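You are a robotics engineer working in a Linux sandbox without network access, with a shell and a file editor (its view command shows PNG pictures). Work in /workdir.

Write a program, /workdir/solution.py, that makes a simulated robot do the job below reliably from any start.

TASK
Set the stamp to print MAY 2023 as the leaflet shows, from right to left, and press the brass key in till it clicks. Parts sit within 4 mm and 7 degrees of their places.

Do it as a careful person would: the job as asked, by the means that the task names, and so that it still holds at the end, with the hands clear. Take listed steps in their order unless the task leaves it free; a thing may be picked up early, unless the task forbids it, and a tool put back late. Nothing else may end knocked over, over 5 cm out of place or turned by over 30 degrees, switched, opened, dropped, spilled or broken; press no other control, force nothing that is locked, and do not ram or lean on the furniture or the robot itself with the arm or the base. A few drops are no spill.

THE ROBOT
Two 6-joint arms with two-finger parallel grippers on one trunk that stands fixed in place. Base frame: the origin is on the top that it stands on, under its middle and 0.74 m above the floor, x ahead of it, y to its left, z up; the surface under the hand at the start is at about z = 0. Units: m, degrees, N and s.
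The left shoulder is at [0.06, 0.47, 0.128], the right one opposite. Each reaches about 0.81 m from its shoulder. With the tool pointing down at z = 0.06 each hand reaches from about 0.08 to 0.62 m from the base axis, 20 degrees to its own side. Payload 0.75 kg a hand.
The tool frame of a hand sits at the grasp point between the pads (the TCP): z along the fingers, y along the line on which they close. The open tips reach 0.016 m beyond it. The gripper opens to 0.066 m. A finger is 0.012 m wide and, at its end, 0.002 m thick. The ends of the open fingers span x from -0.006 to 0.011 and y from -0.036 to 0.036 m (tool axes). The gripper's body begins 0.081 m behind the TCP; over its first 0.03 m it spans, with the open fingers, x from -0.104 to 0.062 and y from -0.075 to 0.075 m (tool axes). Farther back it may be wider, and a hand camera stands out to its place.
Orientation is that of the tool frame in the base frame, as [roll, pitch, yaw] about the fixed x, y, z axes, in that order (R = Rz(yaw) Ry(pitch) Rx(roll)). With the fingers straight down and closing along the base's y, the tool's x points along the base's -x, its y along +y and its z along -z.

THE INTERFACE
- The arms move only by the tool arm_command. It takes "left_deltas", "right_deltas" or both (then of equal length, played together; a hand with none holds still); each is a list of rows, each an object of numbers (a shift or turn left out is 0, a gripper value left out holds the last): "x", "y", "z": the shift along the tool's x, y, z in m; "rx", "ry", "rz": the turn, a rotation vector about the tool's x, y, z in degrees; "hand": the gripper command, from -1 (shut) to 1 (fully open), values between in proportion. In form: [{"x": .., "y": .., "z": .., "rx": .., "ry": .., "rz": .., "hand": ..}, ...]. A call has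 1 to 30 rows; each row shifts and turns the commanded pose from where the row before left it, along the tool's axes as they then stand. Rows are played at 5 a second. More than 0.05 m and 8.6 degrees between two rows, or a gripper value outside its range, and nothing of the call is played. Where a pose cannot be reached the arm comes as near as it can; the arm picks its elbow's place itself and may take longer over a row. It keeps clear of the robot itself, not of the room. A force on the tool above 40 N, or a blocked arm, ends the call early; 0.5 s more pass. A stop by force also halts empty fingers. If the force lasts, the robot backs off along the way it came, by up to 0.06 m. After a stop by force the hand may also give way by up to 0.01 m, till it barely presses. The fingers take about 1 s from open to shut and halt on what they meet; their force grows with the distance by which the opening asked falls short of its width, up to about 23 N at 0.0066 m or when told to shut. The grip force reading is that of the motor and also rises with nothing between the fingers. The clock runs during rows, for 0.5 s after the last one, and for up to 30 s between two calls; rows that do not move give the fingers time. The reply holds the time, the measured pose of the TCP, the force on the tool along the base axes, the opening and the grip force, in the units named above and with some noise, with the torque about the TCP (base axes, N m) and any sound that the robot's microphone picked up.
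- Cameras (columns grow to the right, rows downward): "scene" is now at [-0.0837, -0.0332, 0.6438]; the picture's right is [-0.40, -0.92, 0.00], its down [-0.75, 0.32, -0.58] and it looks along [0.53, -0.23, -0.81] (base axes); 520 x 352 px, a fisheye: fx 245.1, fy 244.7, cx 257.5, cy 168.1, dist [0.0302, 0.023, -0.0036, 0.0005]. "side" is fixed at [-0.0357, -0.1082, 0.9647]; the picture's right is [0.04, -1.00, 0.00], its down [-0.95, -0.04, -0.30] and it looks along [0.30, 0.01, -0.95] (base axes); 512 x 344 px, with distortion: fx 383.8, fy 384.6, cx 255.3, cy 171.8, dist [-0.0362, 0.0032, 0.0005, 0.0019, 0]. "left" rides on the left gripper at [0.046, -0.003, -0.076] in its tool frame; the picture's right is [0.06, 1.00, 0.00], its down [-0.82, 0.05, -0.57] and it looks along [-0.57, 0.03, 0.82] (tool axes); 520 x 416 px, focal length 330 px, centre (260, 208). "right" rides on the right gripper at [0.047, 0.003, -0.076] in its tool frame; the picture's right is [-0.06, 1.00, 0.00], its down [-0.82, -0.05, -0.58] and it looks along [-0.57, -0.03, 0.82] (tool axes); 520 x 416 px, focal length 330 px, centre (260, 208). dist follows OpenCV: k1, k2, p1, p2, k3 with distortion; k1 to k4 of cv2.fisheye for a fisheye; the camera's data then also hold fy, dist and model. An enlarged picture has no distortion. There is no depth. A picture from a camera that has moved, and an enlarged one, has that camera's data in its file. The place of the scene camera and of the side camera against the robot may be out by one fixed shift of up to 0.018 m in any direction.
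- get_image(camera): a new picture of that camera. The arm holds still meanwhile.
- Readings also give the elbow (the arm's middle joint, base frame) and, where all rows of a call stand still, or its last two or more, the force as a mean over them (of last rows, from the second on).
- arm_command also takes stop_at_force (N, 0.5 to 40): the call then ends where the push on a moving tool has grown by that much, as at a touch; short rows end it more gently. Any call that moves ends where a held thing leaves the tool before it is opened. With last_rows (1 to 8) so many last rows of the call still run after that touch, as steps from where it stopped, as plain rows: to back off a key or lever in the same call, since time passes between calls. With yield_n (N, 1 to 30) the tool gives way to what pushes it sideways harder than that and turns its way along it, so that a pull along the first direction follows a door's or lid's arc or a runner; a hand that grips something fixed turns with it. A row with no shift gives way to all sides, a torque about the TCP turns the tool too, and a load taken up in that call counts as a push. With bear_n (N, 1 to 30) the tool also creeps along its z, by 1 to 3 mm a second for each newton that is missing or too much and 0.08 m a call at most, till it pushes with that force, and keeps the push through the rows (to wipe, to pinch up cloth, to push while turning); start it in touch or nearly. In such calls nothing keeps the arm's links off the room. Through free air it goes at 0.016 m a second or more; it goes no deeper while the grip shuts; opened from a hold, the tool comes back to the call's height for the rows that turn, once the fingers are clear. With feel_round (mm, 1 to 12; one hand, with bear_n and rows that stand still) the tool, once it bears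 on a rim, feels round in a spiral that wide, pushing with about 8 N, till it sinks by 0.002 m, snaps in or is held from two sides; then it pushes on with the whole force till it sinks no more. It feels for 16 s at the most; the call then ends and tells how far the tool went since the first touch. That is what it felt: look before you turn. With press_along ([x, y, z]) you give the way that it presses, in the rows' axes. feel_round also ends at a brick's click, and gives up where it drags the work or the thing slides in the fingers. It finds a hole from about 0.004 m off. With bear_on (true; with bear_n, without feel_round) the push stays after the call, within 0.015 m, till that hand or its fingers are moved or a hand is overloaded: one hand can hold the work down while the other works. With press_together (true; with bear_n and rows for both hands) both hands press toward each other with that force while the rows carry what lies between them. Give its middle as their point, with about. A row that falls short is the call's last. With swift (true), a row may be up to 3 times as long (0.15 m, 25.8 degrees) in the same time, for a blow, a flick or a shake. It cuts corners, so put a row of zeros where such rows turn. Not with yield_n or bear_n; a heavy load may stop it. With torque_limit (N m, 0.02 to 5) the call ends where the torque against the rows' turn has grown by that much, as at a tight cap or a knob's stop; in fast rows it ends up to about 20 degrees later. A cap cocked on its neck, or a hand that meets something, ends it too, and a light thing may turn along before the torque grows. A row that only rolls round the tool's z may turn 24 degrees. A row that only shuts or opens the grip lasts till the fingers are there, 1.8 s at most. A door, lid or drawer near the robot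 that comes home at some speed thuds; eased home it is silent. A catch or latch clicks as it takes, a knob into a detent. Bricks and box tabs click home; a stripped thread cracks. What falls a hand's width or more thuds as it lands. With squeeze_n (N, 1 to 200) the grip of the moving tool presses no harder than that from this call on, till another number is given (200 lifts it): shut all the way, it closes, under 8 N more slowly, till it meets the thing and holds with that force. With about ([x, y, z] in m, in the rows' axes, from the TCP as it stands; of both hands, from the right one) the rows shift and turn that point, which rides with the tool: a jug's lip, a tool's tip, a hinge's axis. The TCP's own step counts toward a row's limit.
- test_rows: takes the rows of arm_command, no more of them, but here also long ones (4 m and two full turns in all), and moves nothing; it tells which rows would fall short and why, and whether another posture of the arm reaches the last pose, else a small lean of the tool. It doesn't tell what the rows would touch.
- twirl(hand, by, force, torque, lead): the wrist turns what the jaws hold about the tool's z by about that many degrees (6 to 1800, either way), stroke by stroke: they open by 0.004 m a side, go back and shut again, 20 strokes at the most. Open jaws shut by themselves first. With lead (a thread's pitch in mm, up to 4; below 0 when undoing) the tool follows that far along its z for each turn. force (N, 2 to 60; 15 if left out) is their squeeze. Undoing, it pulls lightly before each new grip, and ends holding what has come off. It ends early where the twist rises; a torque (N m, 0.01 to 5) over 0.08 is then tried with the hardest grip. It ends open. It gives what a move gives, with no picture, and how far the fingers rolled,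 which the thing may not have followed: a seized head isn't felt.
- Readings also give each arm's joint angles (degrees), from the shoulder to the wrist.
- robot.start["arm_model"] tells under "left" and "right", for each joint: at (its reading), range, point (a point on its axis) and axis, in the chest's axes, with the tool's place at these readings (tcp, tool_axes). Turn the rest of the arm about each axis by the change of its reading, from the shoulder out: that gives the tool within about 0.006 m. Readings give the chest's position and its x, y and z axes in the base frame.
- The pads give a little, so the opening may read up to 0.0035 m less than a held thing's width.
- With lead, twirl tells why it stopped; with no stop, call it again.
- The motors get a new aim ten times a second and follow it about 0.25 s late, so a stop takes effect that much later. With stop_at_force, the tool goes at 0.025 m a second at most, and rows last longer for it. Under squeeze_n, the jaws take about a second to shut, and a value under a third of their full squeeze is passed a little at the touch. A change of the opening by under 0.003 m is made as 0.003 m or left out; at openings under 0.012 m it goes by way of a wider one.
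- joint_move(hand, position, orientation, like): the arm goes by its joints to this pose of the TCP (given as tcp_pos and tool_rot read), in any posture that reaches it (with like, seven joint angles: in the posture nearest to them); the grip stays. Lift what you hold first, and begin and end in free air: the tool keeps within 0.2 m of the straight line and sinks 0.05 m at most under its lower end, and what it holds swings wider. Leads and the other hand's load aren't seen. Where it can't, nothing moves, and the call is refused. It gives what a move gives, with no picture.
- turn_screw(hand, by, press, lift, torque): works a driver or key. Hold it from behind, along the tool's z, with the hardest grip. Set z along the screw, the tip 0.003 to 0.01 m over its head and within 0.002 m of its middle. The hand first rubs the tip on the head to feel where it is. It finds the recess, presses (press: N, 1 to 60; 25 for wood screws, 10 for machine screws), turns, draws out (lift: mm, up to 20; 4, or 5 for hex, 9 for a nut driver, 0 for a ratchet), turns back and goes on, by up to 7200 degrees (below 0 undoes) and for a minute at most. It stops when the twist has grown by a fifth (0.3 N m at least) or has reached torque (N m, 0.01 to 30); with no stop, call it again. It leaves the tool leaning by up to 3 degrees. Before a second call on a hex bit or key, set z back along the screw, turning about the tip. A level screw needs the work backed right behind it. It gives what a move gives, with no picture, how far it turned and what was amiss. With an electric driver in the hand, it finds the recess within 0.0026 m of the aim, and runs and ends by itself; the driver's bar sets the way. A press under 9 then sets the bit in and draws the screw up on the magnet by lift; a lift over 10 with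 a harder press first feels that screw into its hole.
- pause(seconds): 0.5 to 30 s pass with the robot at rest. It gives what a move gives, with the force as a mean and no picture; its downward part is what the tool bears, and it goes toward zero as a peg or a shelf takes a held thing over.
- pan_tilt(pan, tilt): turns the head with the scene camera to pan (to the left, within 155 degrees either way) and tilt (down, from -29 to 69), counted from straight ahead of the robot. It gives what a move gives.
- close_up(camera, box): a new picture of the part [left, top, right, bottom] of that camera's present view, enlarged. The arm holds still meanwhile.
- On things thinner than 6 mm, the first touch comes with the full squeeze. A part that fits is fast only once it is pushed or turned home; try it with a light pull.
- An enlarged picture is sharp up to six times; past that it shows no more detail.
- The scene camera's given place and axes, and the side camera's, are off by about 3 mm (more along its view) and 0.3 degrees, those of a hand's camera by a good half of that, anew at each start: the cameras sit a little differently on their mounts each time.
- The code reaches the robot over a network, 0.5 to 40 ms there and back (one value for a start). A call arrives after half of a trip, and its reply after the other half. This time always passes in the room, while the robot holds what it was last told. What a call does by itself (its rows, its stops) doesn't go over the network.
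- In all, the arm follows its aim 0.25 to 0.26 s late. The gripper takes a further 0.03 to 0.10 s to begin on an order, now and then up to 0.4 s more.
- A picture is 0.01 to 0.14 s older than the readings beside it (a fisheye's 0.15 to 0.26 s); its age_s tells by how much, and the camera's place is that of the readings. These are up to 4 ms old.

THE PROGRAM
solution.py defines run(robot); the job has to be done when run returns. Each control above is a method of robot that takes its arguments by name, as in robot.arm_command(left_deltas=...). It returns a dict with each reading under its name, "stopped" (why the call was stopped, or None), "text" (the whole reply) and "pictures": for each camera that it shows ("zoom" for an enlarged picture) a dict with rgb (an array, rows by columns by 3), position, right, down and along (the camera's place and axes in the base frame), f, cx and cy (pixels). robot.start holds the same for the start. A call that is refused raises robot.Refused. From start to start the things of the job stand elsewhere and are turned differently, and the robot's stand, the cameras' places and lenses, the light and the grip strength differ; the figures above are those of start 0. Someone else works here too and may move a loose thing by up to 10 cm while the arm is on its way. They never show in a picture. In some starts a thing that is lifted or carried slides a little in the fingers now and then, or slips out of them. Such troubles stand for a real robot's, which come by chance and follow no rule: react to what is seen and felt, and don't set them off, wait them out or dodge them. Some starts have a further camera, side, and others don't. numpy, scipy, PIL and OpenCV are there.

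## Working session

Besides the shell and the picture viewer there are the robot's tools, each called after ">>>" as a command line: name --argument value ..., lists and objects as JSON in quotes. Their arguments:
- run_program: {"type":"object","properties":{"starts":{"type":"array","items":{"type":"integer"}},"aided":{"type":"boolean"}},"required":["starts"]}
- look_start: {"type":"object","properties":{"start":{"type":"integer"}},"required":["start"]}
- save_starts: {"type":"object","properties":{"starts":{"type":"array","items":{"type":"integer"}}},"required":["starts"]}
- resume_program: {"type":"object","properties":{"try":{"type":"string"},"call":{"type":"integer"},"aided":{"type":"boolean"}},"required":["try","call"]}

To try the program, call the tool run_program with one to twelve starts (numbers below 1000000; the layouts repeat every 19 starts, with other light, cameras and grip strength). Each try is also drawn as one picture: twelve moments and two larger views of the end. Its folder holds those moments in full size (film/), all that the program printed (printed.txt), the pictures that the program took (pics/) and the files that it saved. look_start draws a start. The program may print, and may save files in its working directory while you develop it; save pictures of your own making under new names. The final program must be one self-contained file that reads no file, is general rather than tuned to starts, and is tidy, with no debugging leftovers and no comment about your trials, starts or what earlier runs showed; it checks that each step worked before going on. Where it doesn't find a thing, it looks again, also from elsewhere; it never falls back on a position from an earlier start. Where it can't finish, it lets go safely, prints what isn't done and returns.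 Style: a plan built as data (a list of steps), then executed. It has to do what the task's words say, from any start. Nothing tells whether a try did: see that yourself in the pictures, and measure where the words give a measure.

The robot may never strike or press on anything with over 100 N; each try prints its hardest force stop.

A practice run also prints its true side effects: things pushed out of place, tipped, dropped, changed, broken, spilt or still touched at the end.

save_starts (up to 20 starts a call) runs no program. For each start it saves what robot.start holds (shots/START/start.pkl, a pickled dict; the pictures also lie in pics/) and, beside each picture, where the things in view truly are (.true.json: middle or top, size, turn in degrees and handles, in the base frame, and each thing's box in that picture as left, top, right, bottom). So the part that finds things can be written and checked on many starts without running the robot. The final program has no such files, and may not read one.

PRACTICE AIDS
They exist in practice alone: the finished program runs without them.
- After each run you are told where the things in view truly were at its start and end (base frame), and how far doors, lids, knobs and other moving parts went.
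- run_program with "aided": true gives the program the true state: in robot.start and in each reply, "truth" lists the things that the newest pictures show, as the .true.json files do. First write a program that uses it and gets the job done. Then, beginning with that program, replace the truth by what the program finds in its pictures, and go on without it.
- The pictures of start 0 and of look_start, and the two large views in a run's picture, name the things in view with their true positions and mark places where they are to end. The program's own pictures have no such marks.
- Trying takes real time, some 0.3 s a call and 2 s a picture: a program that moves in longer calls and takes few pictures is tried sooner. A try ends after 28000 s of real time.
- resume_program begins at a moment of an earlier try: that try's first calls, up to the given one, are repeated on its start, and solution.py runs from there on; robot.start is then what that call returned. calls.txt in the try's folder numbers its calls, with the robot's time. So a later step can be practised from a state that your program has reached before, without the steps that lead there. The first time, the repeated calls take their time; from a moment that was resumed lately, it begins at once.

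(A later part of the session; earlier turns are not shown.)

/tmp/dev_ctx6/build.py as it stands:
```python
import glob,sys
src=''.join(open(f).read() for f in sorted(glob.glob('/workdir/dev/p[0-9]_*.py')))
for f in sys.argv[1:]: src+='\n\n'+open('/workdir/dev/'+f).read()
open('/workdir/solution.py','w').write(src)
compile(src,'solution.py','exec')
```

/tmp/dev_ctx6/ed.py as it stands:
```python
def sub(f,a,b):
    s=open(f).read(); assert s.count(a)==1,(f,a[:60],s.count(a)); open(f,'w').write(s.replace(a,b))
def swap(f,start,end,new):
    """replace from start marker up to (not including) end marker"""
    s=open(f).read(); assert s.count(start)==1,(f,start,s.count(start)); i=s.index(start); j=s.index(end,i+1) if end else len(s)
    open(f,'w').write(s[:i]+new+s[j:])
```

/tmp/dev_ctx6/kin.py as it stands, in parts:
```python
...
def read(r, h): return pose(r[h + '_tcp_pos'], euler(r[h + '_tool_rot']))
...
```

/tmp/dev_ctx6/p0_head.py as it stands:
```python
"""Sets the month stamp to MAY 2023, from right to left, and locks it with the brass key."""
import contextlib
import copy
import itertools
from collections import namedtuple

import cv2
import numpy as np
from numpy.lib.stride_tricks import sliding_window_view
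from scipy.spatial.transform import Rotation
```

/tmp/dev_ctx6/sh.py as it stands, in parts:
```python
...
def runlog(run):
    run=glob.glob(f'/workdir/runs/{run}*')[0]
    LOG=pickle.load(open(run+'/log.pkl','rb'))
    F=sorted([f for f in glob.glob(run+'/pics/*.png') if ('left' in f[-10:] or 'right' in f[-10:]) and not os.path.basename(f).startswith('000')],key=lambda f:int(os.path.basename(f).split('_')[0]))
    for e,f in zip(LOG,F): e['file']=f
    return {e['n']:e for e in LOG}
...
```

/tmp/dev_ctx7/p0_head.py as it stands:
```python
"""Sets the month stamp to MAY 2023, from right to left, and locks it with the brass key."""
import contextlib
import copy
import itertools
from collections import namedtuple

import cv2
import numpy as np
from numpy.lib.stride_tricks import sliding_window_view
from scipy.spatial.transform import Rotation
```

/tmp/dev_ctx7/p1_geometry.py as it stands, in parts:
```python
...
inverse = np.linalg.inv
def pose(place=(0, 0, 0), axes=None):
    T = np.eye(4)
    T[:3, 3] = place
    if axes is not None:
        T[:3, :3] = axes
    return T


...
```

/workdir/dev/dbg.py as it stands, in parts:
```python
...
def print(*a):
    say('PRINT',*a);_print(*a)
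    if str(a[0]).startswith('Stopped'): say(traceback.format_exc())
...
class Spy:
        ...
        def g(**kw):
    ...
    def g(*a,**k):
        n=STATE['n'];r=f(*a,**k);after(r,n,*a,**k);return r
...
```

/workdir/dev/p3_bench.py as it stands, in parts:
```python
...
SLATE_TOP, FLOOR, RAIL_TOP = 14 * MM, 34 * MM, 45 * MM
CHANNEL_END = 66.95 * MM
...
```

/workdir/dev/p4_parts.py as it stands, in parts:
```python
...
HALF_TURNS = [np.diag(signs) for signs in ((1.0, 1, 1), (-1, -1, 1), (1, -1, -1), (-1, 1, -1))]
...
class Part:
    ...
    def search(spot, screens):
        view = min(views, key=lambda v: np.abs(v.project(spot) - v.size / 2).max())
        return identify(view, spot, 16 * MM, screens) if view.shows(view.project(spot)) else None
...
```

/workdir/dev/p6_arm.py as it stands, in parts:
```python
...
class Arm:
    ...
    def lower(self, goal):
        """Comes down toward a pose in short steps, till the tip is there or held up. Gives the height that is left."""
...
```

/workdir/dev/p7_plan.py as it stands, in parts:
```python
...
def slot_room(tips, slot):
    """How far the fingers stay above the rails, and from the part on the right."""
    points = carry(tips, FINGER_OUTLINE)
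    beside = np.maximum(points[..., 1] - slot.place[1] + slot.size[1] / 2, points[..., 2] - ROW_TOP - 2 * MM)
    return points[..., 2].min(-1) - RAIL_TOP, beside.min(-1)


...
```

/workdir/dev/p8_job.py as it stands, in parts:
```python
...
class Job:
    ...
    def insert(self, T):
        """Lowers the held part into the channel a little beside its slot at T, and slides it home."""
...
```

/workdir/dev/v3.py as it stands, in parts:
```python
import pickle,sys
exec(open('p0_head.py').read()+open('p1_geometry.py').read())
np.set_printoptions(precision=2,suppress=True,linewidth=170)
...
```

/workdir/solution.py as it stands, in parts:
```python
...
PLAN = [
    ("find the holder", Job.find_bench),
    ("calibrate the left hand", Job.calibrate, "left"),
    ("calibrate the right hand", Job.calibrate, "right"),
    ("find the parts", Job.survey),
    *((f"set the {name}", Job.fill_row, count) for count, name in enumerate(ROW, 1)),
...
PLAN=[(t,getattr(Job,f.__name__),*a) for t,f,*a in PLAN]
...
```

```bash
cd /workdir/runs; for d in 033_*; do echo == $d; grep -E "CHECK spacer|PRINT|STOPPED|HEARD|SHORT|RESYNC" $d/dbg.txt | cut -c1-130; grep -c CHECK $d/dbg.txt;  done; grep -h "inspect.*-> spacer" 033_*/dbg.txt | cut -c1-170;  grep -h "CHECK 3" 033_*/dbg.txt | cut -c1-170
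```

```text
== 033_start61
[402s #350] CHECK spacer 0.6 [ 0.2 -7.3 44.5] ERR [ 0.2 -0.3 -0.5] tilt 0 yaw -90.0
[663s #563] PRINT the key is not where it was; looking again
[816s #683] PRINT The key does not click; turning it over
[993s #816] HEARD arm_command snap
[1001s #821] PRINT The stamp is set to MAY 2023 and locked.
[1001s #821] PRINT sim 1001 calls 821 real 1446 cpu 130 MB 394
11
== 033_start70
[120s #73] PRINT the M is not where it was; looking again
[410s #296] CHECK spacer 0.61 [ 0.1 -7.6 44.5] ERR [ 0.1 -0.6 -0.5] tilt 0 yaw 90.0
[818s #618] HEARD arm_command snap
[827s #624] PRINT The stamp is set to MAY 2023 and locked.
[827s #624] PRINT sim 827 calls 624 real 1146 cpu 133 MB 388
8
== 033_start73
[361s #286] CHECK spacer 0.57 [-0.1 -7.6 44.5] ERR [-0.1  0.4 -0.5] tilt 0 yaw 90.0
[866s #701] PRINT The key does not click; turning it over
[1045s #846] HEARD arm_command snap
[1055s #851] PRINT The stamp is set to MAY 2023 and locked.
[1055s #851] PRINT sim 1055 calls 851 real 1534 cpu 127 MB 396
12
== 033_start74
[438s #346] CHECK spacer 0.58 [-0.2 -7.4 44.5] ERR [-0.2  0.6 -0.5] tilt 0 yaw -90.0
[915s #732] PRINT The key does not click; turning it over
[1072s #868] HEARD arm_command snap
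[1080s #873] PRINT The stamp is set to MAY 2023 and locked.
[1080s #873] PRINT sim 1080 calls 873 real 1555 cpu 131 MB 397
10
== 033_start76
[362s #278] CHECK spacer 0.56 [-0.3 -7.1 44.5] ERR [ 0.7  0.9 -0.5] tilt 0 yaw 90.0
[744s #593] PRINT The key does not click; turning it over
[909s #726] HEARD arm_command snap
[916s #730] PRINT The stamp is set to MAY 2023 and locked.
[916s #730] PRINT sim 916 calls 730 real 1300 cpu 115 MB 394
10
== 033_start78
[112s #72] PRINT the M is not where it was; looking again
[456s #344] CHECK spacer 0.62 [-0.1 -4.7 44.5] ERR [-0.1  2.3 -0.5] tilt 0 yaw -90.0
[775s #606] PRINT The key does not click; turning it over
[936s #735] HEARD arm_command snap
[945s #740] PRINT The stamp is set to MAY 2023 and locked.
[945s #740] PRINT sim 945 calls 740 real 1372 cpu 140 MB 391
10
[251s #218] inspect right spacer -> spacer 0.59 up [0. 0. 1.] [-67.1 -70.3  24.5] moved [ 0.2 -0.1  0. ] {} ERR [-0.1 -0.3 -0.5] tilt 0 yaw -136.0
[300s #256] inspect left spacer -> spacer 0.63 up [ 0. -0.  1.] [ 81.4 119.8  24.5] moved [ 1.4 -0.2 -0. ] {} ERR [ 1.4  0.8 -0.5] tilt 0 yaw -165.0
[334s #286] inspect left spacer -> spacer 0.53 up [ 0. -0.  1.] [ 79.5 120.   24.5] moved [-0.5  0.   0. ] {} ERR [ 0.5  0.  -0.5] tilt 0 yaw -135.0
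[366s #316] inspect left spacer -> spacer 0.56 up [ 0. -0.  1.] [ 80.  120.3  24.5] moved [0.  0.3 0. ] {} ERR [ 0.   0.3 -0.5] tilt 0 yaw -135.0
[287s #202] inspect right spacer -> spacer 0.67 up [ 0. -1. -0.] [-110.5  -51.9    4.5] moved [-0.7 -0.1  0. ] {} ERR [-0.5  0.1 -0.5] tilt 90 yaw -173.0
[330s #233] inspect right spacer -> spacer 0.9 up [-0. -1. -0.] [ 90.7 -99.1  18.5] moved [ 0.7  0.9 -0. ] {} ERR [ 0.7 -0.1 -0.5] tilt 90 yaw 152.0
[371s #263] inspect right spacer -> spacer 0.69 up [-0.  0.  1.] [  19.9 -129.    24.5] moved [-0.1  1.   0. ] {} ERR [-0.1  0.  -0.5] tilt 0 yaw 0.0
[253s #193] inspect right spacer -> spacer 0.72 up [-0.  1.  0.] [162.4 -10.1   4.5] moved [ 0.  -0.3 -0. ] {} ERR [ 0.4 -0.1 -0.5] tilt 90 yaw 143.0
[290s #224] inspect right spacer -> spacer 0.77 up [-0.  1. -0.] [ -20.1 -239.8   18.5] moved [-0.1  0.2 -0. ] {} ERR [-0.1 -0.8 -0.5] tilt 90 yaw -29.0
[328s #254] inspect right spacer -> spacer 0.72 up [-0.  0.  1.] [ -60.  -199.8   24.5] moved [ 0.   0.2 -0. ] {} ERR [-1.   0.2 -0.5] tilt 0 yaw 135.0
[405s #315] inspect right spacer -> spacer 0.58 up [-0. -0.  1.] [75.3 19.8 24.5] moved [-0.2 -0.4 -0. ] {} ERR [ 0.3 -0.2 -0.5] tilt 0 yaw 25.0
[245s #182] inspect right key -> spacer 0.58 up [-0.  1.  0.] [157.6  40.    4.5] moved [ 5.7 -0.5 -2.5] {} ERR [ 1.6 -0.  -0.5] tilt 90 yaw -33.0
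[284s #213] inspect right spacer -> spacer 0.87 up [-0.  1.  0.] [  -0.5 -129.3   18.5] moved [-0.5  0.7 -0. ] {} ERR [ 0.5 -0.3 -0.5] tilt 90 yaw 180.0
[324s #245] inspect right spacer -> spacer 0.66 up [-0.  0.  1.] [   1.6 -127.9   24.5] moved [ 1.6  2.1 -0. ] {} ERR [-0.4  0.1 -0.5] tilt 0 yaw -15.0
[364s #274] inspect left spacer -> spacer 0.66 up [-0.  1. -0.] [-35.1 288.3   4.5] moved [-0.5  1.2 -0. ] {} ERR [-1.1  1.3 -0.5] tilt 90 yaw 177.0
[415s #307] inspect left spacer -> spacer 0.63 up [0. 0. 1.] [ 90.3 109.7  24.5] moved [ 0.3 -0.3 -0. ] {} ERR [ 0.3  0.7 -0.5] tilt 0 yaw -136.0
[644s #551] CHECK 3 0.98 [ 0.3 45.4 46.4] ERR [0.3 0.4 0. ] tilt 0 yaw -90.0
[856s #717] CHECK 3 0.94 [ 0.3 46.9 46.4] ERR [0.3 0.9 0. ] tilt 0 yaw -90.0
[684s #521] CHECK 3 1.03 [ 0.  45.6 46.4] ERR [0.  0.6 0. ] tilt 0 yaw -90.0
[734s #588] CHECK 3 0.97 [ 0.2 47.1 46.4] ERR [-0.8  1.1 -0. ] tilt 0 yaw -90.0
[737s #593] CHECK 3 0.97 [ 0.1 46.3 46.4] ERR [-0.9  0.3  0. ] tilt 0 yaw -90.0
[912s #739] CHECK 3 0.93 [ 0.1 46.3 46.4] ERR [0.1 1.3 0. ] tilt 0 yaw -90.0
[787s #625] CHECK 3 1.06 [-0.1 45.4 46.4] ERR [-0.1  0.4 -0. ] tilt 0 yaw -90.0
[954s #767] CHECK 3 0.87 [ 0.2 46.6 46.4] ERR [0.2 0.6 0. ] tilt 0 yaw -90.0
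[560s #445] CHECK 3 1.04 [ 0.  45.5 46.4] ERR [0.  0.5 0. ] tilt 0 yaw -90.0
[785s #627] CHECK 3 1.01 [-0.2 46.1 46.4] ERR [-0.2  1.1  0. ] tilt 0 yaw -90.0
[642s #501] CHECK 3 1.07 [-0.4 45.2 46.4] ERR [-0.4  0.2 -0. ] tilt 0 yaw -90.0
[817s #641] CHECK 3 0.9 [ 0.4 46.5 46.4] ERR [0.4 1.5 0. ] tilt 0 yaw -90.0
```

```bash
cd /workdir/runs; sed -n '/#218\]/,/#350\]/p' 033_start61/dbg.txt | cut -c1-170; grep -c "cannot visit" 03[013]*/dbg.txt
```

```text
[251s #218] inspect right spacer -> spacer 0.59 up [0. 0. 1.] [-67.1 -70.3  24.5] moved [ 0.2 -0.1  0. ] {} ERR [-0.1 -0.3 -0.5] tilt 0 yaw -136.0
[270s #234]   settle 10 [0.4 1.  1.8 0.1 0.  0.2]
[271s #235]   shut right 0.0078 32.8
[273s #238]   held spacer 0.10>0.08 slid [-0.1  0.   0.2  0.2] at [-68.7 -69.4 117.2] lean 25 ERR [ 0.3 -0.4  0.2] tilt 0 yaw -136.0
[277s #242]   held spacer 0.08>0.17 slid [-0.1 -0.   0.3 -0.2] at [ 81.  119.7  54.7] lean 24 ERR [ 0.   0.7 -0.3] tilt 1 yaw -165.0
[285s #249]   lower 7 [ 0.5 -0.3  0.7 -0.2 -0.2 -0. ] F [1.1 1.3 2.6]
[300s #256] inspect left spacer -> spacer 0.63 up [ 0. -0.  1.] [ 81.4 119.8  24.5] moved [ 1.4 -0.2 -0. ] {} ERR [ 1.4  0.8 -0.5] tilt 0 yaw -165.0
[310s #265]   shut left 0.0187 33.4
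[312s #268]   held spacer 0.38>0.24 slid [ 0.   0.1  0.  -0.7] at [ 81.5 118.1 103.5] lean -40 ERR [ 0.5  0.1 -0.5] tilt 0 yaw -165.0
[318s #273]   held spacer 0.24>0.41 slid [-0.1  0.3 -0.2 -0.8] at [ 79.6 119.8  49.6] lean -39 ERR [ 0.6 -0.2 -0.4] tilt 1 yaw -135.0
[324s #279]   lower 6 [-0.1  0.2  0.3 -0.2  0.1 -0.2] F [ 2.  -1.4  4.7]
[334s #286] inspect left spacer -> spacer 0.53 up [ 0. -0.  1.] [ 79.5 120.   24.5] moved [-0.5  0.   0. ] {} ERR [ 0.5  0.  -0.5] tilt 0 yaw -135.0
[345s #295]   shut left 0.0187 33.6
[347s #298]   held spacer 0.52>0.41 slid [-0.   0.   0.1  0.2] at [ 78.9 119.2 109.2] lean 40 ERR [-0.1  0.2  0.2] tilt 0 yaw -135.0
[352s #303]   held spacer 0.41>0.35 slid [-0.1  0.   0.1 -0.4] at [ 80.3 119.7  50.3] lean 39 ERR [ 0.3  0.7 -0.7] tilt 1 yaw -135.0
[359s #309]   lower 6 [-0.1  1.  -0.   0.1  0.1  0.1] F [-2.5  3.4  5.3]
[366s #316] inspect left spacer -> spacer 0.56 up [ 0. -0.  1.] [ 80.  120.3  24.5] moved [0.  0.3 0. ] {} ERR [ 0.   0.3 -0.5] tilt 0 yaw -135.0
[379s #327]   shut left 0.0187 33.3
[381s #330]   held spacer 0.50>0.40 slid [-0.   0.   0.1  0. ] at [ 78.4 120.7 106.4] lean 40 ERR [ 0.4  0.7 -0.6] tilt 0 yaw -135.0
[386s #334]   held spacer 0.40>0.23 slid [-0.2  0.1  0.2 -0.2] at [-1.1 -1.6 84.2] lean 40 ERR [-0.1 -0.6 -0.8] tilt 0 yaw -90.0
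[387s #336]   held spacer 0.23>0.28 slid [-0.2 -0.1  0.2 -0.1] at [-0.8 -1.4 64.6] lean 40 ERR [ 0.2 -0.4 -0.4] tilt 0 yaw -90.0
[395s #342]   lower 4 [-0.3 -0.1 -0.6 -0.3 -0.1 -0.2] F [ 0.8 -0.9  5.5]
[395s #343]   held spacer 0.28>0.26 slid [ 0.3 -0.  -0.3 -0. ] at [-0.1 -4.6 44.2] lean 41 ERR [-0.1 -0.6 -0.8] tilt 1 yaw -90.0
[402s #350] CHECK spacer 0.6 [ 0.2 -7.3 44.5] ERR [ 0.2 -0.3 -0.5] tilt 0 yaw -90.0
030_start45/dbg.txt:0
030_start48/dbg.txt:0
030_start49/dbg.txt:0
030_start52/dbg.txt:0
030_start56/dbg.txt:0
030_start62/dbg.txt:0
031_start51/dbg.txt:0
031_start57/dbg.txt:0
031_start59/dbg.txt:0
031_start65/dbg.txt:0
031_start69/dbg.txt:0
031_start72/dbg.txt:0
033_start61/dbg.txt:0
033_start70/dbg.txt:0
033_start73/dbg.txt:0
033_start74/dbg.txt:0
033_start76/dbg.txt:0
033_start78/dbg.txt:0
```

```bash
cd /workdir/dev; cat > /tmp/a.py <<'EOF'
import sys; sys.path.insert(0,'/workdir/dev')
from zz import *
L=runlog('033_start61')
slot=Part('spacer',pose([0,-CHANNEL_END+.0552+.0045,FLOOR+.0105]))
for n in (268,298,330,334):
    e=L[n];g=inverse(e['fit'])
    for R in HALF_TURNS[:2]:
        t=slot.T@pose(axes=R)@g
        print(n,g[:3,3]*1e3,np.array(slot_room(t,slot))*1e3,t[:3,2],t[:3,3]*1e3)
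# how often was a part set down although it stood upright when picked
import collections
for d in sorted(glob.glob('/workdir/runs/03[013]*')):
    seq=[(m[1],m[2][0],abs(float(m[3].split()[2]))>.7) for l in open(d+'/dbg.txt') if (m:=re.search(r'inspect (?=(\w+) \w+ -> (\w+) \S+ up \[(.*?)\])',l))]
    print(os.path.basename(d),' '.join((b.lower() if b=='k' else b)+('' if u else '~')+("'" if a=='left' else '') for a,b,u in seq))
EOF
python3 /tmp/a.py
```

```text
268 [-0.08  0.38  5.91] [2.16 0.88] [-0.   -0.63 -0.78] [-0.08 -6.87 50.41]
268 [-0.08  0.38  5.91] [ 2.16 -8.01] [ 0.    0.63 -0.78] [ 0.08 -7.63 50.41]
298 [0.02 0.52 3.49] [-0.29  1.05] [-0.   -0.64 -0.77] [ 0.02 -6.73 47.99]
298 [0.02 0.52 3.49] [-0.29 -9.03] [ 0.    0.64 -0.77] [-0.02 -7.77 47.99]
330 [0.03 0.39 4.53] [0.72 0.94] [ 0.   -0.64 -0.77] [ 0.03 -6.86 49.03]
330 [0.03 0.39 4.53] [ 0.72 -8.24] [-0.    0.64 -0.77] [-0.03 -7.64 49.03]
334 [0.1  0.39 4.84] [1.02 0.95] [ 0.   -0.65 -0.76] [ 0.1  -6.86 49.34]
334 [0.1  0.39 4.84] [ 1.02 -7.98] [-0.    0.65 -0.76] [-0.1  -7.64 49.34]
030_start45 M' A Y s' 2' 0~ 0~' 0' 2~ 2~' 2' 3' k~ k'
030_start48 M A Y s' s' 2 0' 2~ 2~ 2' 3 k~ k~' k' k' k~' k'
030_start49 M A Y s' 2 0 2~ 2~ 2~' 2 3 k~ k~' k'
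030_start52 M A~ A~ A 0~' Y~ 2~ Y~ Y s 2~ 2 2~ 0~ 0~ 0 2~ 2 3~' 3~' 3 3~ 3 k~ k k k~ k
030_start56 M' A' Y s 2' 0 2' 3~' 3~' 3' k k k' k k~ k' k'
030_start62 M~ M~ M A' Y s 2' 0 2 3 k~ k' k k~ k
031_start51 M A' Y s~ s~ s 2 0~ 0~ 0 2' 3 k~ k~' k' k' k~' k'
031_start57 M A Y s~ s~ s 2' 0 2' 3 k~ k
031_start59 M A~' A~ A Y s~' s' s' 2 0' 2 3 k~ k' k k~ k'
031_start65 M' A Y s' 2' 0 2' 3 k~ k' k' k~ k'
031_start69 M A' Y s 2' 0 2 3 k~ k k k~ k'
031_start72 M' A~' A Y s' 2 0 2 3' k~ k~ k'
033_start61 M M A Y s s' s' s' 2 0' 2' 3 3' k k k' k k~' k'
033_start70 M M A' Y s~ s~ s 2 0~ 0~ 0 2' 3 k~ k~' k'
033_start73 M A Y' s~ s~ s 2 0' 2~ 2~' 2' 3~ 3~' 3' k~ k' k' k~' k'
033_start74 M' A~ A~ A Y~ Y~ Y s 2 0~ 0~' 0' 2~ 2~' 2 3 k~ k' k' k~' k'
033_start76 M A Y s~ s~ s 2' 0 2' 3 k~ k~ k k k~ k'
033_start78 M M A~' A~ A Y s~' s' 2 0' 2 3 k~ k' k k~' k'
```

```bash
cd /workdir/dev; python3 - <<'EOF'
from ed import *
sub('p0_head.py','''"""Sets the month stamp to MAY 2023, from right to left, and locks it with the brass key."""
''','''"""Sets the month stamp to MAY 2023, from right to left, and locks it with the brass key.

The head's camera finds the slate and the loose parts. The hands' cameras place the arms against the edges of the
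slate and the holder, and read each part from close by. A part that lies on its side, or that cannot go into the
channel in one grip, is set down on the slate and gripped anew. PLAN, at the end, lists the steps.
"""
''')
EOF
head -c 700 p1_geometry.py | head -3; python3 - <<'EOF'
s=open('/workdir/dev/p1_geometry.py').read()
if not s.startswith('\n'): open('/workdir/dev/p1_geometry.py','w').write('\n\n'+s)
EOF
python3 build.py; sed -n 1,24p ../solution.py; tail -32 ../solution.py; grep -n "open(\|truth\|pickle\|imwrite" ../solution.py; cp ../solution.py ../final_v1.py
```

```text
# ---------------------------------------------------------------- geometry

MM = 0.001
"""Sets the month stamp to MAY 2023, from right to left, and locks it with the brass key.

The head's camera finds the slate and the loose parts. The hands' cameras place the arms against the edges of the
slate and the holder, and read each part from close by. A part that lies on its side, or that cannot go into the
channel in one grip, is set down on the slate and gripped anew. PLAN, at the end, lists the steps.
"""
import contextlib
import copy
import itertools
from collections import namedtuple

import cv2
import numpy as np
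from numpy.lib.stride_tricks import sliding_window_view
from scipy.spatial.transform import Rotation


# ---------------------------------------------------------------- geometry

MM = 0.001
DEG = np.pi / 180
X, Y, Z = np.eye(3)
inverse = np.linalg.inv

            arm.rise()
        self.use(None)


def between_pads(T):
    """The pose of a part in the tip frame as the shutting fingers leave it: midway and square between them."""
    axis = T[:3, :3] @ AXES[np.argmax(AXES @ T[1, :3])]
    return nudged(T, np.r_[0, -T[1, 3], 0, np.cross(axis, Y)])


PLAN = [
    ("find the holder", Job.find_bench),
    ("calibrate the left hand", Job.calibrate, "left"),
    ("calibrate the right hand", Job.calibrate, "right"),
    ("find the parts", Job.survey),
    *((f"set the {name}", Job.fill_row, count) for count, name in enumerate(ROW, 1)),
    ("press the key in", Job.lock),
    ("take the hands away", Job.finish),
]


def run(robot):
    job = Job(robot)
    for number, (title, step, *arguments) in enumerate(PLAN):
        try:
            step(job, *arguments)
        except Exception as trouble:        # whatever went wrong, the hands are to be left empty and clear
            print(f"Stopped: {trouble}. Not done: {', '.join(title for title, *_ in PLAN[number:])}.")
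            with contextlib.suppress(Failure, Setback):
                job.finish()
            return
    print("The stamp is set to MAY 2023 and locked.")
```

>>> run_program --starts '[1001,1002,1003,1004,1005,1006]'

```text
start 1001: the program ran to its end; ended at 1023 s after 833 calls; force stops 0; side effects: none; picture: runs/034_start1001/film.png
truly, at the start (base frame, m): letter m block middle [0.274, -0.121, 0.027], turned 6.0 degrees; letter a block middle [0.137, 0.235, 0.027], turned 169.0 degrees; letter y block middle [0.307, -0.241, 0.027], turned 102.0 degrees; blank spacer middle [0.09, -0.077, 0.005], turned -173.0 degrees; figure two block middle [0.089, -0.203, 0.013], turned 173.0 degrees; figure zero block middle [0.149, -0.321, 0.007], turned -59.0 degrees; figure two block middle [0.209, 0.083, 0.027], turned -169.0 degrees; figure three block middle [0.174, -0.124, 0.027], turned 116.0 degrees; locking key middle [0.13, -0.131, 0.021], turned 76.0 degrees; cloth middle [0.336, 0.725, 0.019], its own corners [[0.415, 0.715, 0.001], [0.371, 0.634, 0.003], [0.228, 0.659, 0.022], [0.36, 0.782, 0.003]], 23% lying open; letter j block middle [0.29, -0.205, 0.027], turned -89.0 degrees; figure four block middle [0.23, 0.21, 0.027], turned -92.0 degrees; letter n block middle [0.23, -0.205, 0.027], turned -91.0 degrees; letter u block middle [0.17, 0.21, 0.027], turned -87.0 degrees; ink pad block middle [0.16, 0.722, 0.013], turned -90.0 degrees; red ink pad lid middle [0.075, 0.647, 0.008], turned -73.0 degrees
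truly, at the end (base frame, m): letter m block middle [0.2, -0.081, 0.047], turned -90.0 degrees; letter a block middle [0.201, -0.062, 0.047], turned -90.0 degrees; letter y block middle [0.2, -0.045, 0.047], turned -90.0 degrees; blank spacer middle [0.2, -0.032, 0.045], turned 90.0 degrees; figure two block middle [0.2, -0.021, 0.047], turned -90.0 degrees; figure zero block middle [0.201, -0.007, 0.047], turned 90.0 degrees; figure two block middle [0.2, 0.007, 0.047], turned -90.0 degrees; figure three block middle [0.201, 0.02, 0.047], turned -90.0 degrees; locking key middle [0.2, 0.035, 0.045], turned -90.0 degrees; figure four block middle [0.23, 0.21, 0.027], turned -92.0 degrees; letter j block middle [0.29, -0.205, 0.027], turned -89.0 degrees; letter n block middle [0.23, -0.205, 0.027], turned -91.0 degrees; letter u block middle [0.17, 0.21, 0.027], turned -87.0 degrees; cloth middle [0.336, 0.725, 0.019], its own corners [[0.415, 0.715, 0.001], [0.371, 0.634, 0.003], [0.228, 0.659, 0.022], [0.36, 0.782, 0.003]], 23% lying open; red ink pad lid middle [0.075, 0.647, 0.008], turned -73.0 degrees; ink pad block middle [0.16, 0.722, 0.013], turned -90.0 degrees
The key does not click; turning it over
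The stamp is set to MAY 2023 and locked.

start 1002: the program ran to its end; ended at 557 s after 338 calls; force stops 0; side effects: none; picture: runs/034_start1002/film.png
truly, at the start (base frame, m): letter m block middle [0.301, -0.086, 0.027], turned 62.0 degrees; letter a block middle [0.375, -0.2, 0.01], turned 113.0 degrees; letter y block middle [0.088, -0.039, 0.008], turned 119.0 degrees; blank spacer middle [0.272, 0.027, 0.025], turned 97.0 degrees; figure two block middle [0.278, -0.362, 0.007], turned 110.0 degrees; figure zero block middle [0.361, -0.153, 0.007], turned 146.0 degrees; figure two block middle [0.104, 0.107, 0.007], turned -84.0 degrees; figure three block middle [0.378, 0.082, 0.01], turned 96.0 degrees; locking key middle [0.193, -0.387, 0.007], turned -17.0 degrees; letter j block middle [0.29, -0.255, 0.027], turned -89.0 degrees; cloth middle [0.336, 0.675, 0.019], its own corners [[0.415, 0.665, 0.001], [0.371, 0.584, 0.003], [0.228, 0.609, 0.022], [0.36, 0.732, 0.003]], 23% lying open; letter n block middle [0.23, -0.255, 0.027], turned -91.0 degrees; ink pad block middle [0.16, 0.672, 0.013], turned -90.0 degrees; stamp leaflet middle [0.498, -0.089, 0.133], turned -87.0 degrees; figure four block middle [0.23, 0.16, 0.027], turned -92.0 degrees; red ink pad lid middle [0.075, 0.597, 0.008], turned -73.0 degrees
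truly, at the end (base frame, m): letter m block middle [0.199, -0.132, 0.047], turned -90.0 degrees; letter a block middle [0.199, -0.112, 0.047], turned -90.0 degrees; letter y block middle [0.088, -0.039, 0.008], turned 119.0 degrees; blank spacer middle [0.272, 0.027, 0.025], turned 97.0 degrees; figure two block middle [0.278, -0.362, 0.007], turned 110.0 degrees; figure zero block middle [0.361, -0.153, 0.007], turned 146.0 degrees; figure two block middle [0.29, -0.076, 0.021], turned 138.0 degrees; figure three block middle [0.378, 0.082, 0.01], turned 96.0 degrees; locking key middle [0.193, -0.387, 0.007], turned -17.0 degrees; letter j block middle [0.29, -0.255, 0.027], turned -89.0 degrees; letter n block middle [0.23, -0.255, 0.027], turned -91.0 degrees; cloth middle [0.336, 0.675, 0.019], its own corners [[0.415, 0.665, 0.001], [0.371, 0.584, 0.003], [0.228, 0.609, 0.022], [0.36, 0.732, 0.003]], 23% lying open; red ink pad lid middle [0.075, 0.597, 0.008], turned -73.0 degrees; ink pad block middle [0.16, 0.672, 0.013], turned -90.0 degrees; figure four block middle [0.23, 0.16, 0.027], turned -92.0 degrees; letter u block middle [0.17, 0.16, 0.027], turned -87.0 degrees
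the Y is out of reach; looking again
the Y is out of reach; looking again
the Y is out of reach; looking again
Stopped: the Y could not be set. Not done: set the Y, set the spacer, set the 2, set the 0, set the 2, set the 3, set the key, press the key in, take the hands away.

start 1003: the program ran to its end; ended at 652 s after 505 calls; force stops 0; side effects: none; picture: runs/034_start1003/film.png
truly, at the start (base frame, m): letter m block middle [0.2, 0.128, 0.013], turned -25.0 degrees; letter a block middle [0.249, 0.265, 0.009], turned -73.0 degrees; letter y block middle [0.234, 0.023, 0.027], turned 56.0 degrees; blank spacer middle [0.389, 0.184, 0.025], turned -135.0 degrees; figure two block middle [0.43, -0.117, 0.027], turned 19.0 degrees; figure zero block middle [0.387, -0.267, 0.027], turned 160.0 degrees; figure two block middle [0.277, -0.134, 0.027], turned 165.0 degrees; figure three block middle [0.241, 0.068, 0.027], turned -142.0 degrees; locking key middle [0.434, -0.066, 0.021], turned -4.0 degrees; letter n block middle [0.33, -0.205, 0.027], turned -91.0 degrees; letter j block middle [0.39, -0.205, 0.027], turned -89.0 degrees; type holder middle [0.3, -0.025, 0.03], turned -90.0 degrees; letter u block middle [0.27, 0.21, 0.027], turned -87.0 degrees; typesetting slate middle [0.33, -0.025, 0.011], turned -90.0 degrees; figure four block middle [0.33, 0.21, 0.027], turned -92.0 degrees; stamp leaflet middle [0.589, 0.0, 0.133], turned -86.0 degrees
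truly, at the end (base frame, m): letter m block middle [0.3, -0.082, 0.047], turned -90.0 degrees; letter a block middle [0.3, -0.062, 0.047], turned -90.0 degrees; letter y block middle [0.3, -0.045, 0.047], turned -90.0 degrees; blank spacer middle [0.301, -0.033, 0.045], turned 90.0 degrees; figure two block middle [0.3, 0.007, 0.047], turned -90.0 degrees; figure zero block middle [0.3, -0.007, 0.047], turned -90.0 degrees; figure two block middle [0.3, -0.021, 0.047], turned -90.0 degrees; figure three block middle [0.301, 0.02, 0.047], turned -90.0 degrees; locking key middle [0.3, 0.034, 0.045], turned 90.0 degrees; letter u block middle [0.27, 0.21, 0.027], turned -87.0 degrees; figure four block middle [0.33, 0.21, 0.027], turned -92.0 degrees; letter n block middle [0.33, -0.205, 0.027], turned -91.0 degrees; red ink pad lid middle [0.175, 0.647, 0.008], turned -73.0 degrees; letter j block middle [0.39, -0.205, 0.027], turned -89.0 degrees; ink pad block middle [0.26, 0.722, 0.013], turned -90.0 degrees; blue ink pad lid middle [0.175, 0.722, 0.008], turned -88.0 degrees
The stamp is set to MAY 2023 and locked.

start 1004: the program ran to its end; ended at 1056 s after 823 calls; force stops 0; side effects: none; picture: runs/034_start1004/film.png
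truly, at the start (base frame, m): letter m block middle [0.2, -0.153, 0.027], turned -54.0 degrees; letter a block middle [0.306, 0.018, 0.027], turned 89.0 degrees; letter y block middle [0.13, 0.011, 0.027], turned -125.0 degrees; blank spacer middle [0.362, -0.035, 0.005], turned 143.0 degrees; figure two block middle [0.085, -0.308, 0.007], turned 97.0 degrees; figure zero block middle [0.245, 0.054, 0.027], turned -61.0 degrees; figure two block middle [0.304, -0.084, 0.027], turned 141.0 degrees; figure three block middle [0.371, -0.215, 0.006], turned 79.0 degrees; locking key middle [0.294, -0.263, 0.021], turned -20.0 degrees; cloth middle [0.336, 0.725, 0.019], its own corners [[0.415, 0.715, 0.001], [0.371, 0.634, 0.003], [0.228, 0.659, 0.022], [0.36, 0.782, 0.003]], 23% lying open; letter j block middle [0.29, -0.205, 0.027], turned -89.0 degrees; letter n block middle [0.23, -0.205, 0.027], turned -91.0 degrees; figure four block middle [0.23, 0.21, 0.027], turned -92.0 degrees; letter u block middle [0.17, 0.21, 0.027], turned -87.0 degrees; ink pad block middle [0.16, 0.722, 0.013], turned -90.0 degrees; red ink pad lid middle [0.075, 0.647, 0.008], turned -73.0 degrees
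truly, at the end (base frame, m): letter m block middle [0.199, -0.082, 0.047], turned -90.0 degrees; letter a block middle [0.199, -0.062, 0.047], turned -90.0 degrees; letter y block middle [0.2, -0.045, 0.047], turned -90.0 degrees; blank spacer middle [0.2, -0.033, 0.045], turned 90.0 degrees; figure two block middle [0.199, 0.007, 0.047], turned -90.0 degrees; figure zero block middle [0.2, -0.007, 0.047], turned 90.0 degrees; figure two block middle [0.2, -0.021, 0.047], turned -90.0 degrees; figure three block middle [0.2, 0.02, 0.047], turned -90.0 degrees; locking key middle [0.2, 0.034, 0.045], turned 90.0 degrees; figure four block middle [0.23, 0.21, 0.027], turned -92.0 degrees; letter j block middle [0.29, -0.205, 0.027], turned -89.0 degrees; letter n block middle [0.23, -0.205, 0.027], turned -91.0 degrees; letter u block middle [0.17, 0.21, 0.027], turned -87.0 degrees; cloth middle [0.336, 0.725, 0.019], its own corners [[0.415, 0.715, 0.001], [0.371, 0.634, 0.003], [0.228, 0.659, 0.022], [0.36, 0.782, 0.003]], 23% lying open; red ink pad lid middle [0.075, 0.647, 0.008], turned -73.0 degrees; ink pad block middle [0.16, 0.722, 0.013], turned -90.0 degrees
the 2 is not where it was; looking again
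The key does not click; turning it over
The stamp is set to MAY 2023 and locked.

start 1005: the program ran to its end; ended at 1076 s after 863 calls; force stops 0; side effects: none; picture: runs/034_start1005/film.png
truly, at the start (base frame, m): letter m block middle [0.3, 0.041, 0.027], turned -180.0 degrees; letter a block middle [0.093, -0.021, 0.01], turned 82.0 degrees; letter y block middle [0.353, -0.082, 0.01], turned -174.0 degrees; blank spacer middle [0.275, -0.005, 0.025], turned 25.0 degrees; figure two block middle [0.19, -0.32, 0.01], turned 105.0 degrees; figure zero block middle [0.375, -0.187, 0.01], turned 82.0 degrees; figure two block middle [0.16, -0.149, 0.027], turned -48.0 degrees; figure three block middle [0.184, -0.222, 0.027], turned -141.0 degrees; locking key middle [0.128, -0.287, 0.021], turned -102.0 degrees; letter j block middle [0.29, -0.205, 0.027], turned -89.0 degrees; letter n block middle [0.23, -0.205, 0.027], turned -91.0 degrees; cloth middle [0.336, 0.725, 0.019], its own corners [[0.416, 0.715, 0.001], [0.372, 0.634, 0.003], [0.228, 0.659, 0.022], [0.361, 0.782, 0.003]], 23% lying open; figure four block middle [0.23, 0.21, 0.027], turned -92.0 degrees; letter u block middle [0.17, 0.21, 0.027], turned -88.0 degrees; ink pad block middle [0.16, 0.722, 0.013], turned -90.0 degrees; red ink pad lid middle [0.075, 0.647, 0.008], turned -73.0 degrees
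truly, at the end (base frame, m): letter m block middle [0.2, -0.082, 0.047], turned -90.0 degrees; letter a block middle [0.2, -0.062, 0.047], turned -90.0 degrees; letter y block middle [0.2, -0.045, 0.047], turned -90.0 degrees; blank spacer middle [0.2, -0.032, 0.045], turned -90.0 degrees; figure two block middle [0.2, 0.007, 0.047], turned -90.0 degrees; figure zero block middle [0.2, -0.007, 0.047], turned 90.0 degrees; figure two block middle [0.2, -0.021, 0.047], turned -90.0 degrees; figure three block middle [0.2, 0.02, 0.047], turned -90.0 degrees; locking key middle [0.2, 0.034, 0.045], turned 90.0 degrees; letter j block middle [0.29, -0.205, 0.027], turned -89.0 degrees; figure four block middle [0.23, 0.21, 0.027], turned -92.0 degrees; letter n block middle [0.23, -0.205, 0.027], turned -91.0 degrees; letter u block middle [0.17, 0.21, 0.027], turned -88.0 degrees; cloth middle [0.336, 0.725, 0.019], its own corners [[0.416, 0.715, 0.001], [0.372, 0.634, 0.003], [0.228, 0.659, 0.022], [0.361, 0.782, 0.003]], 23% lying open; red ink pad lid middle [0.075, 0.647, 0.008], turned -73.0 degrees; ink pad block middle [0.16, 0.722, 0.013], turned -90.0 degrees
The key does not click; turning it over
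The stamp is set to MAY 2023 and locked.

start 1006: the program ran to its end; ended at 920 s after 725 calls; force stops 0; side effects: none; picture: runs/034_start1006/film.png
truly, at the start (base frame, m): letter m block middle [0.413, 0.129, 0.027], turned -58.0 degrees; letter a block middle [0.379, 0.09, 0.027], turned 107.0 degrees; letter y block middle [0.286, -0.13, 0.027], turned -88.0 degrees; blank spacer middle [0.226, -0.062, 0.025], turned -67.0 degrees; figure two block middle [0.364, 0.043, 0.027], turned -20.0 degrees; figure zero block middle [0.191, -0.296, 0.013], turned 49.0 degrees; figure two block middle [0.266, 0.098, 0.027], turned 96.0 degrees; figure three block middle [0.187, 0.108, 0.006], turned 131.0 degrees; locking key middle [0.203, -0.174, 0.01], turned -177.0 degrees; letter j block middle [0.39, -0.205, 0.027], turned -89.0 degrees; letter n block middle [0.33, -0.205, 0.027], turned -91.0 degrees; figure four block middle [0.33, 0.21, 0.027], turned -92.0 degrees; letter u block middle [0.27, 0.21, 0.027], turned -87.0 degrees; type holder middle [0.3, -0.025, 0.03], turned -90.0 degrees; typesetting slate middle [0.33, -0.025, 0.011], turned -90.0 degrees; stamp leaflet middle [0.6, 0.004, 0.133], turned -86.0 degrees
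truly, at the end (base frame, m): letter m block middle [0.301, -0.082, 0.047], turned -90.0 degrees; letter a block middle [0.301, -0.062, 0.047], turned -90.0 degrees; letter y block middle [0.301, -0.045, 0.047], turned -90.0 degrees; blank spacer middle [0.301, -0.033, 0.045], turned 90.0 degrees; figure two block middle [0.301, -0.021, 0.047], turned -90.0 degrees; figure zero block middle [0.301, -0.007, 0.047], turned -90.0 degrees; figure two block middle [0.301, 0.007, 0.047], turned -90.0 degrees; figure three block middle [0.301, 0.02, 0.047], turned -90.0 degrees; locking key middle [0.3, 0.034, 0.045], turned -90.0 degrees; letter u block middle [0.27, 0.21, 0.027], turned -87.0 degrees; figure four block middle [0.33, 0.21, 0.027], turned -92.0 degrees; red ink pad lid middle [0.175, 0.647, 0.008], turned -73.0 degrees; letter n block middle [0.33, -0.205, 0.027], turned -91.0 degrees; letter j block middle [0.39, -0.205, 0.027], turned -89.0 degrees; ink pad block middle [0.26, 0.722, 0.013], turned -90.0 degrees; blue ink pad lid middle [0.175, 0.722, 0.008], turned -88.0 degrees
the key is not where it was; looking again
The key does not click; turning it over
The stamp is set to MAY 2023 and locked.
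```

View /workdir/runs/034_start1002/film.png

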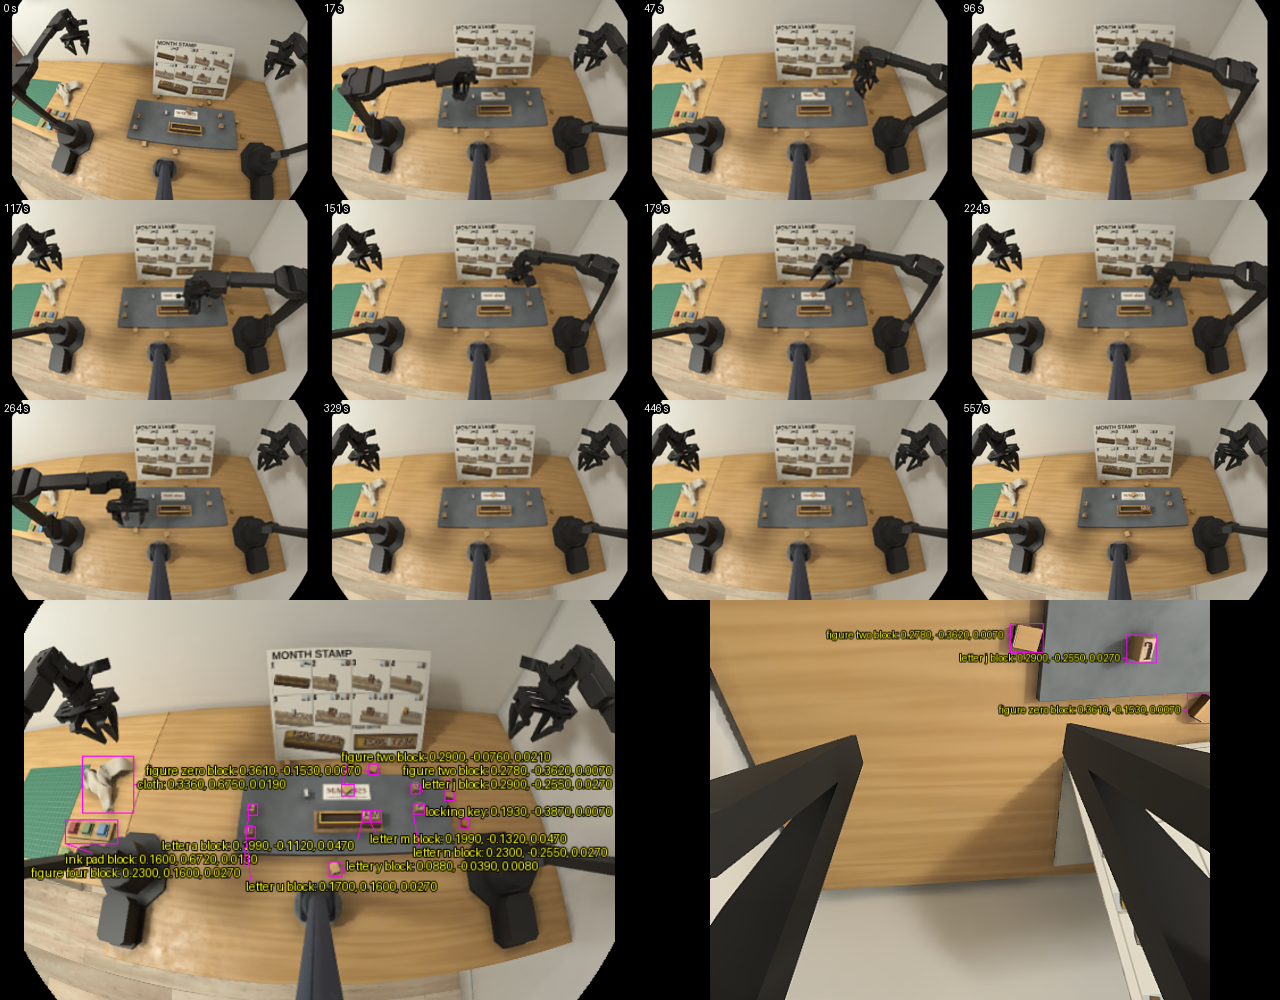

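```bash
cd /workdir/runs; tail -n +195 034_start1002/calls.txt | awk '{print $1,$2,$3,$4,$5}' | cut -c1-60 | tr '\n' ';' | cut -c1-3500; echo; sed -n '/#240\]/,/#274\]/p' 030_start52/dbg.txt | cut -c1-170; grep calibrated 030_start52/dbg.txt
```

```text
195 249.4 s arm_command ;196 249.4 s get_image ;197 249.6 s close_up ;198 254.2 s arm_command ;199 254.3 s test_rows ;200 258.2 s arm_command ;201 258.2 s get_image ;202 258.4 s close_up ;203 260.4 s test_rows ;204 264.2 s arm_command ;205 265.3 s arm_command ;206 267.3 s arm_command ;207 268.4 s arm_command ;208 268.4 s get_image ;209 269.9 s arm_command ;210 270.6 s arm_command ;211 271.6 s arm_command ;212 271.6 s get_image ;213 273.6 s arm_command ;214 273.7 s get_image ;215 273.8 s test_rows ;216 277.8 s arm_command ;217 281.5 s arm_command ;218 283.2 s arm_command ;219 284.4 s arm_command ;220 284.4 s get_image ;221 285.6 s arm_command ;222 286.8 s arm_command ;223 287.9 s arm_command ;224 289.0 s arm_command ;225 290.2 s arm_command ;226 291.3 s arm_command ;227 292.5 s arm_command ;228 293.4 s arm_command ;229 295.3 s arm_command ;230 297.4 s arm_command ;231 301.4 s arm_command ;232 305.1 s arm_command ;233 305.2 s close_up ;234 305.2 s close_up ;235 305.2 s close_up ;236 305.3 s close_up ;237 305.3 s close_up ;238 305.4 s close_up ;239 305.4 s close_up ;240 305.5 s close_up ;241 328.7 s test_rows ;242 333.6 s arm_command ;243 334.7 s arm_command ;244 334.8 s get_image ;245 334.9 s close_up ;246 338.3 s arm_command ;247 343.2 s arm_command ;248 343.2 s close_up ;249 343.3 s close_up ;250 343.3 s close_up ;251 343.4 s close_up ;252 343.4 s close_up ;253 343.4 s close_up ;254 343.5 s close_up ;255 343.5 s close_up ;256 365.6 s test_rows ;257 370.7 s arm_command ;258 370.7 s get_image ;259 370.8 s close_up ;260 374.2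 s arm_command ;261 379.3 s arm_command ;262 379.3 s close_up ;263 379.3 s close_up ;264 379.4 s close_up ;265 379.4 s close_up ;266 379.5 s close_up ;267 379.5 s close_up ;268 379.5 s close_up ;269 379.6 s close_up ;270 398.7 s test_rows ;271 403.6 s arm_command ;272 403.7 s get_image ;273 403.8 s close_up ;274 405.8 s test_rows ;275 409.2 s arm_command ;276 409.2 s get_image ;277 409.3 s close_up ;278 411.3 s test_rows ;279 415.2 s arm_command ;280 415.3 s get_image ;281 415.4 s close_up ;282 421.7 s arm_command ;283 421.7 s close_up ;284 421.8 s close_up ;285 421.8 s close_up ;286 421.9 s close_up ;287 421.9 s close_up ;288 421.9 s close_up ;289 422.0 s close_up ;290 422.0 s close_up ;291 445.7 s test_rows ;292 450.7 s arm_command ;293 450.7 s get_image ;294 450.8 s close_up ;295 452.8 s test_rows ;296 456.1 s arm_command ;297 456.1 s get_image ;298 456.2 s close_up ;299 458.1 s test_rows ;300 461.9 s arm_command ;301 461.9 s get_image ;302 462.1 s close_up ;303 468.4 s arm_command ;304 468.4 s close_up ;305 468.4 s close_up ;306 468.5 s close_up ;307 468.5 s close_up ;308 468.6 s close_up ;309 468.6 s close_up ;310 468.6 s close_up ;311 468.7 s close_up ;312 493.3 s test_rows ;313 498.3 s arm_command ;314 498.3 s get_image ;315 498.4 s close_up ;316 500.2 s test_rows ;317 503.6 s arm_command ;318 503.6 s get_image ;319 503.7 s close_up ;320 505.9 s test_rows ;321 509.6 s arm_command ;322 509.6 s get_image ;323 509.8 s close_up ;324 515.9 s arm_command ;325 515.9 s close_up ;326 515.9 s close_up ;327 516.0 s close_up ;328 516.0 s close_up ;329 516.0 s close_up ;330 516.1 s close_up ;331 516.1 s close_up ;332 516.2 s close_up ;333 544.9 s test_rows ;334 549.9 s arm_command ;335 549.9 s get_image ;336 550.1 s close_up ;337 552.2 s arm_command ;338 557.2 s arm_command ;

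[312s #240] inspect right Y -> Y 1.0 up [-0. -1.  0.] [-112.1   36.4    8.2] moved [ 0.2  0.2 -0. ] {'4': -0.05, 'U': -0.23, 'A': -0.18} ERR [-0.1  0.4  0.2] tilt 90 yaw 
[326s #252]   shut right 0.0188 32.7
[328s #255]   held Y 0.26>0.22 slid [ 0.  -0.1  0.1  0.9] at [-112.8   35.8  110.9] lean -30 ERR [-0.8 -0.2 -0.1] tilt 90 yaw -67.0
[340s #261]   held Y 0.22>0.41 slid [-0.1 -0.1 -0.1  0.5] at [121.3 -40.3  48.6] lean -31 ERR [ 0.3 -0.3 -0.4] tilt 89 yaw -64.0
[346s #267]   lower 6 [ 0.2  0.3  0.3 -0.1  0.1  0.2] F [-1.5 -3.   4.4]
[356s #274] inspect right Y -> 2 1.06 up [0. 1. 0.] [  78.3 -288.1    6.7] moved [ 2.1 -3.2 -1.5] {'0': -0.36} ERR [ 0.3 -1.1 -0.3] tilt 90 yaw 110.0
[37s #33] calibrated left [ 0.7  0.4  0.1 -2.9  1.6 -1.2] [ 6.9 -8.2 -0.1 -0.2 -0.3  0. ] [-0.5 -1.1  2.2  0.   0.  -0. ]
[68s #53] calibrated right [-1.   0.2 -0.1  2.1  1.5 -0.5] [  2.3 -12.6  -1.    0.3   0.   -0. ] [-1.4 -0.6  5.7  0.  -0.  -0.1]
```

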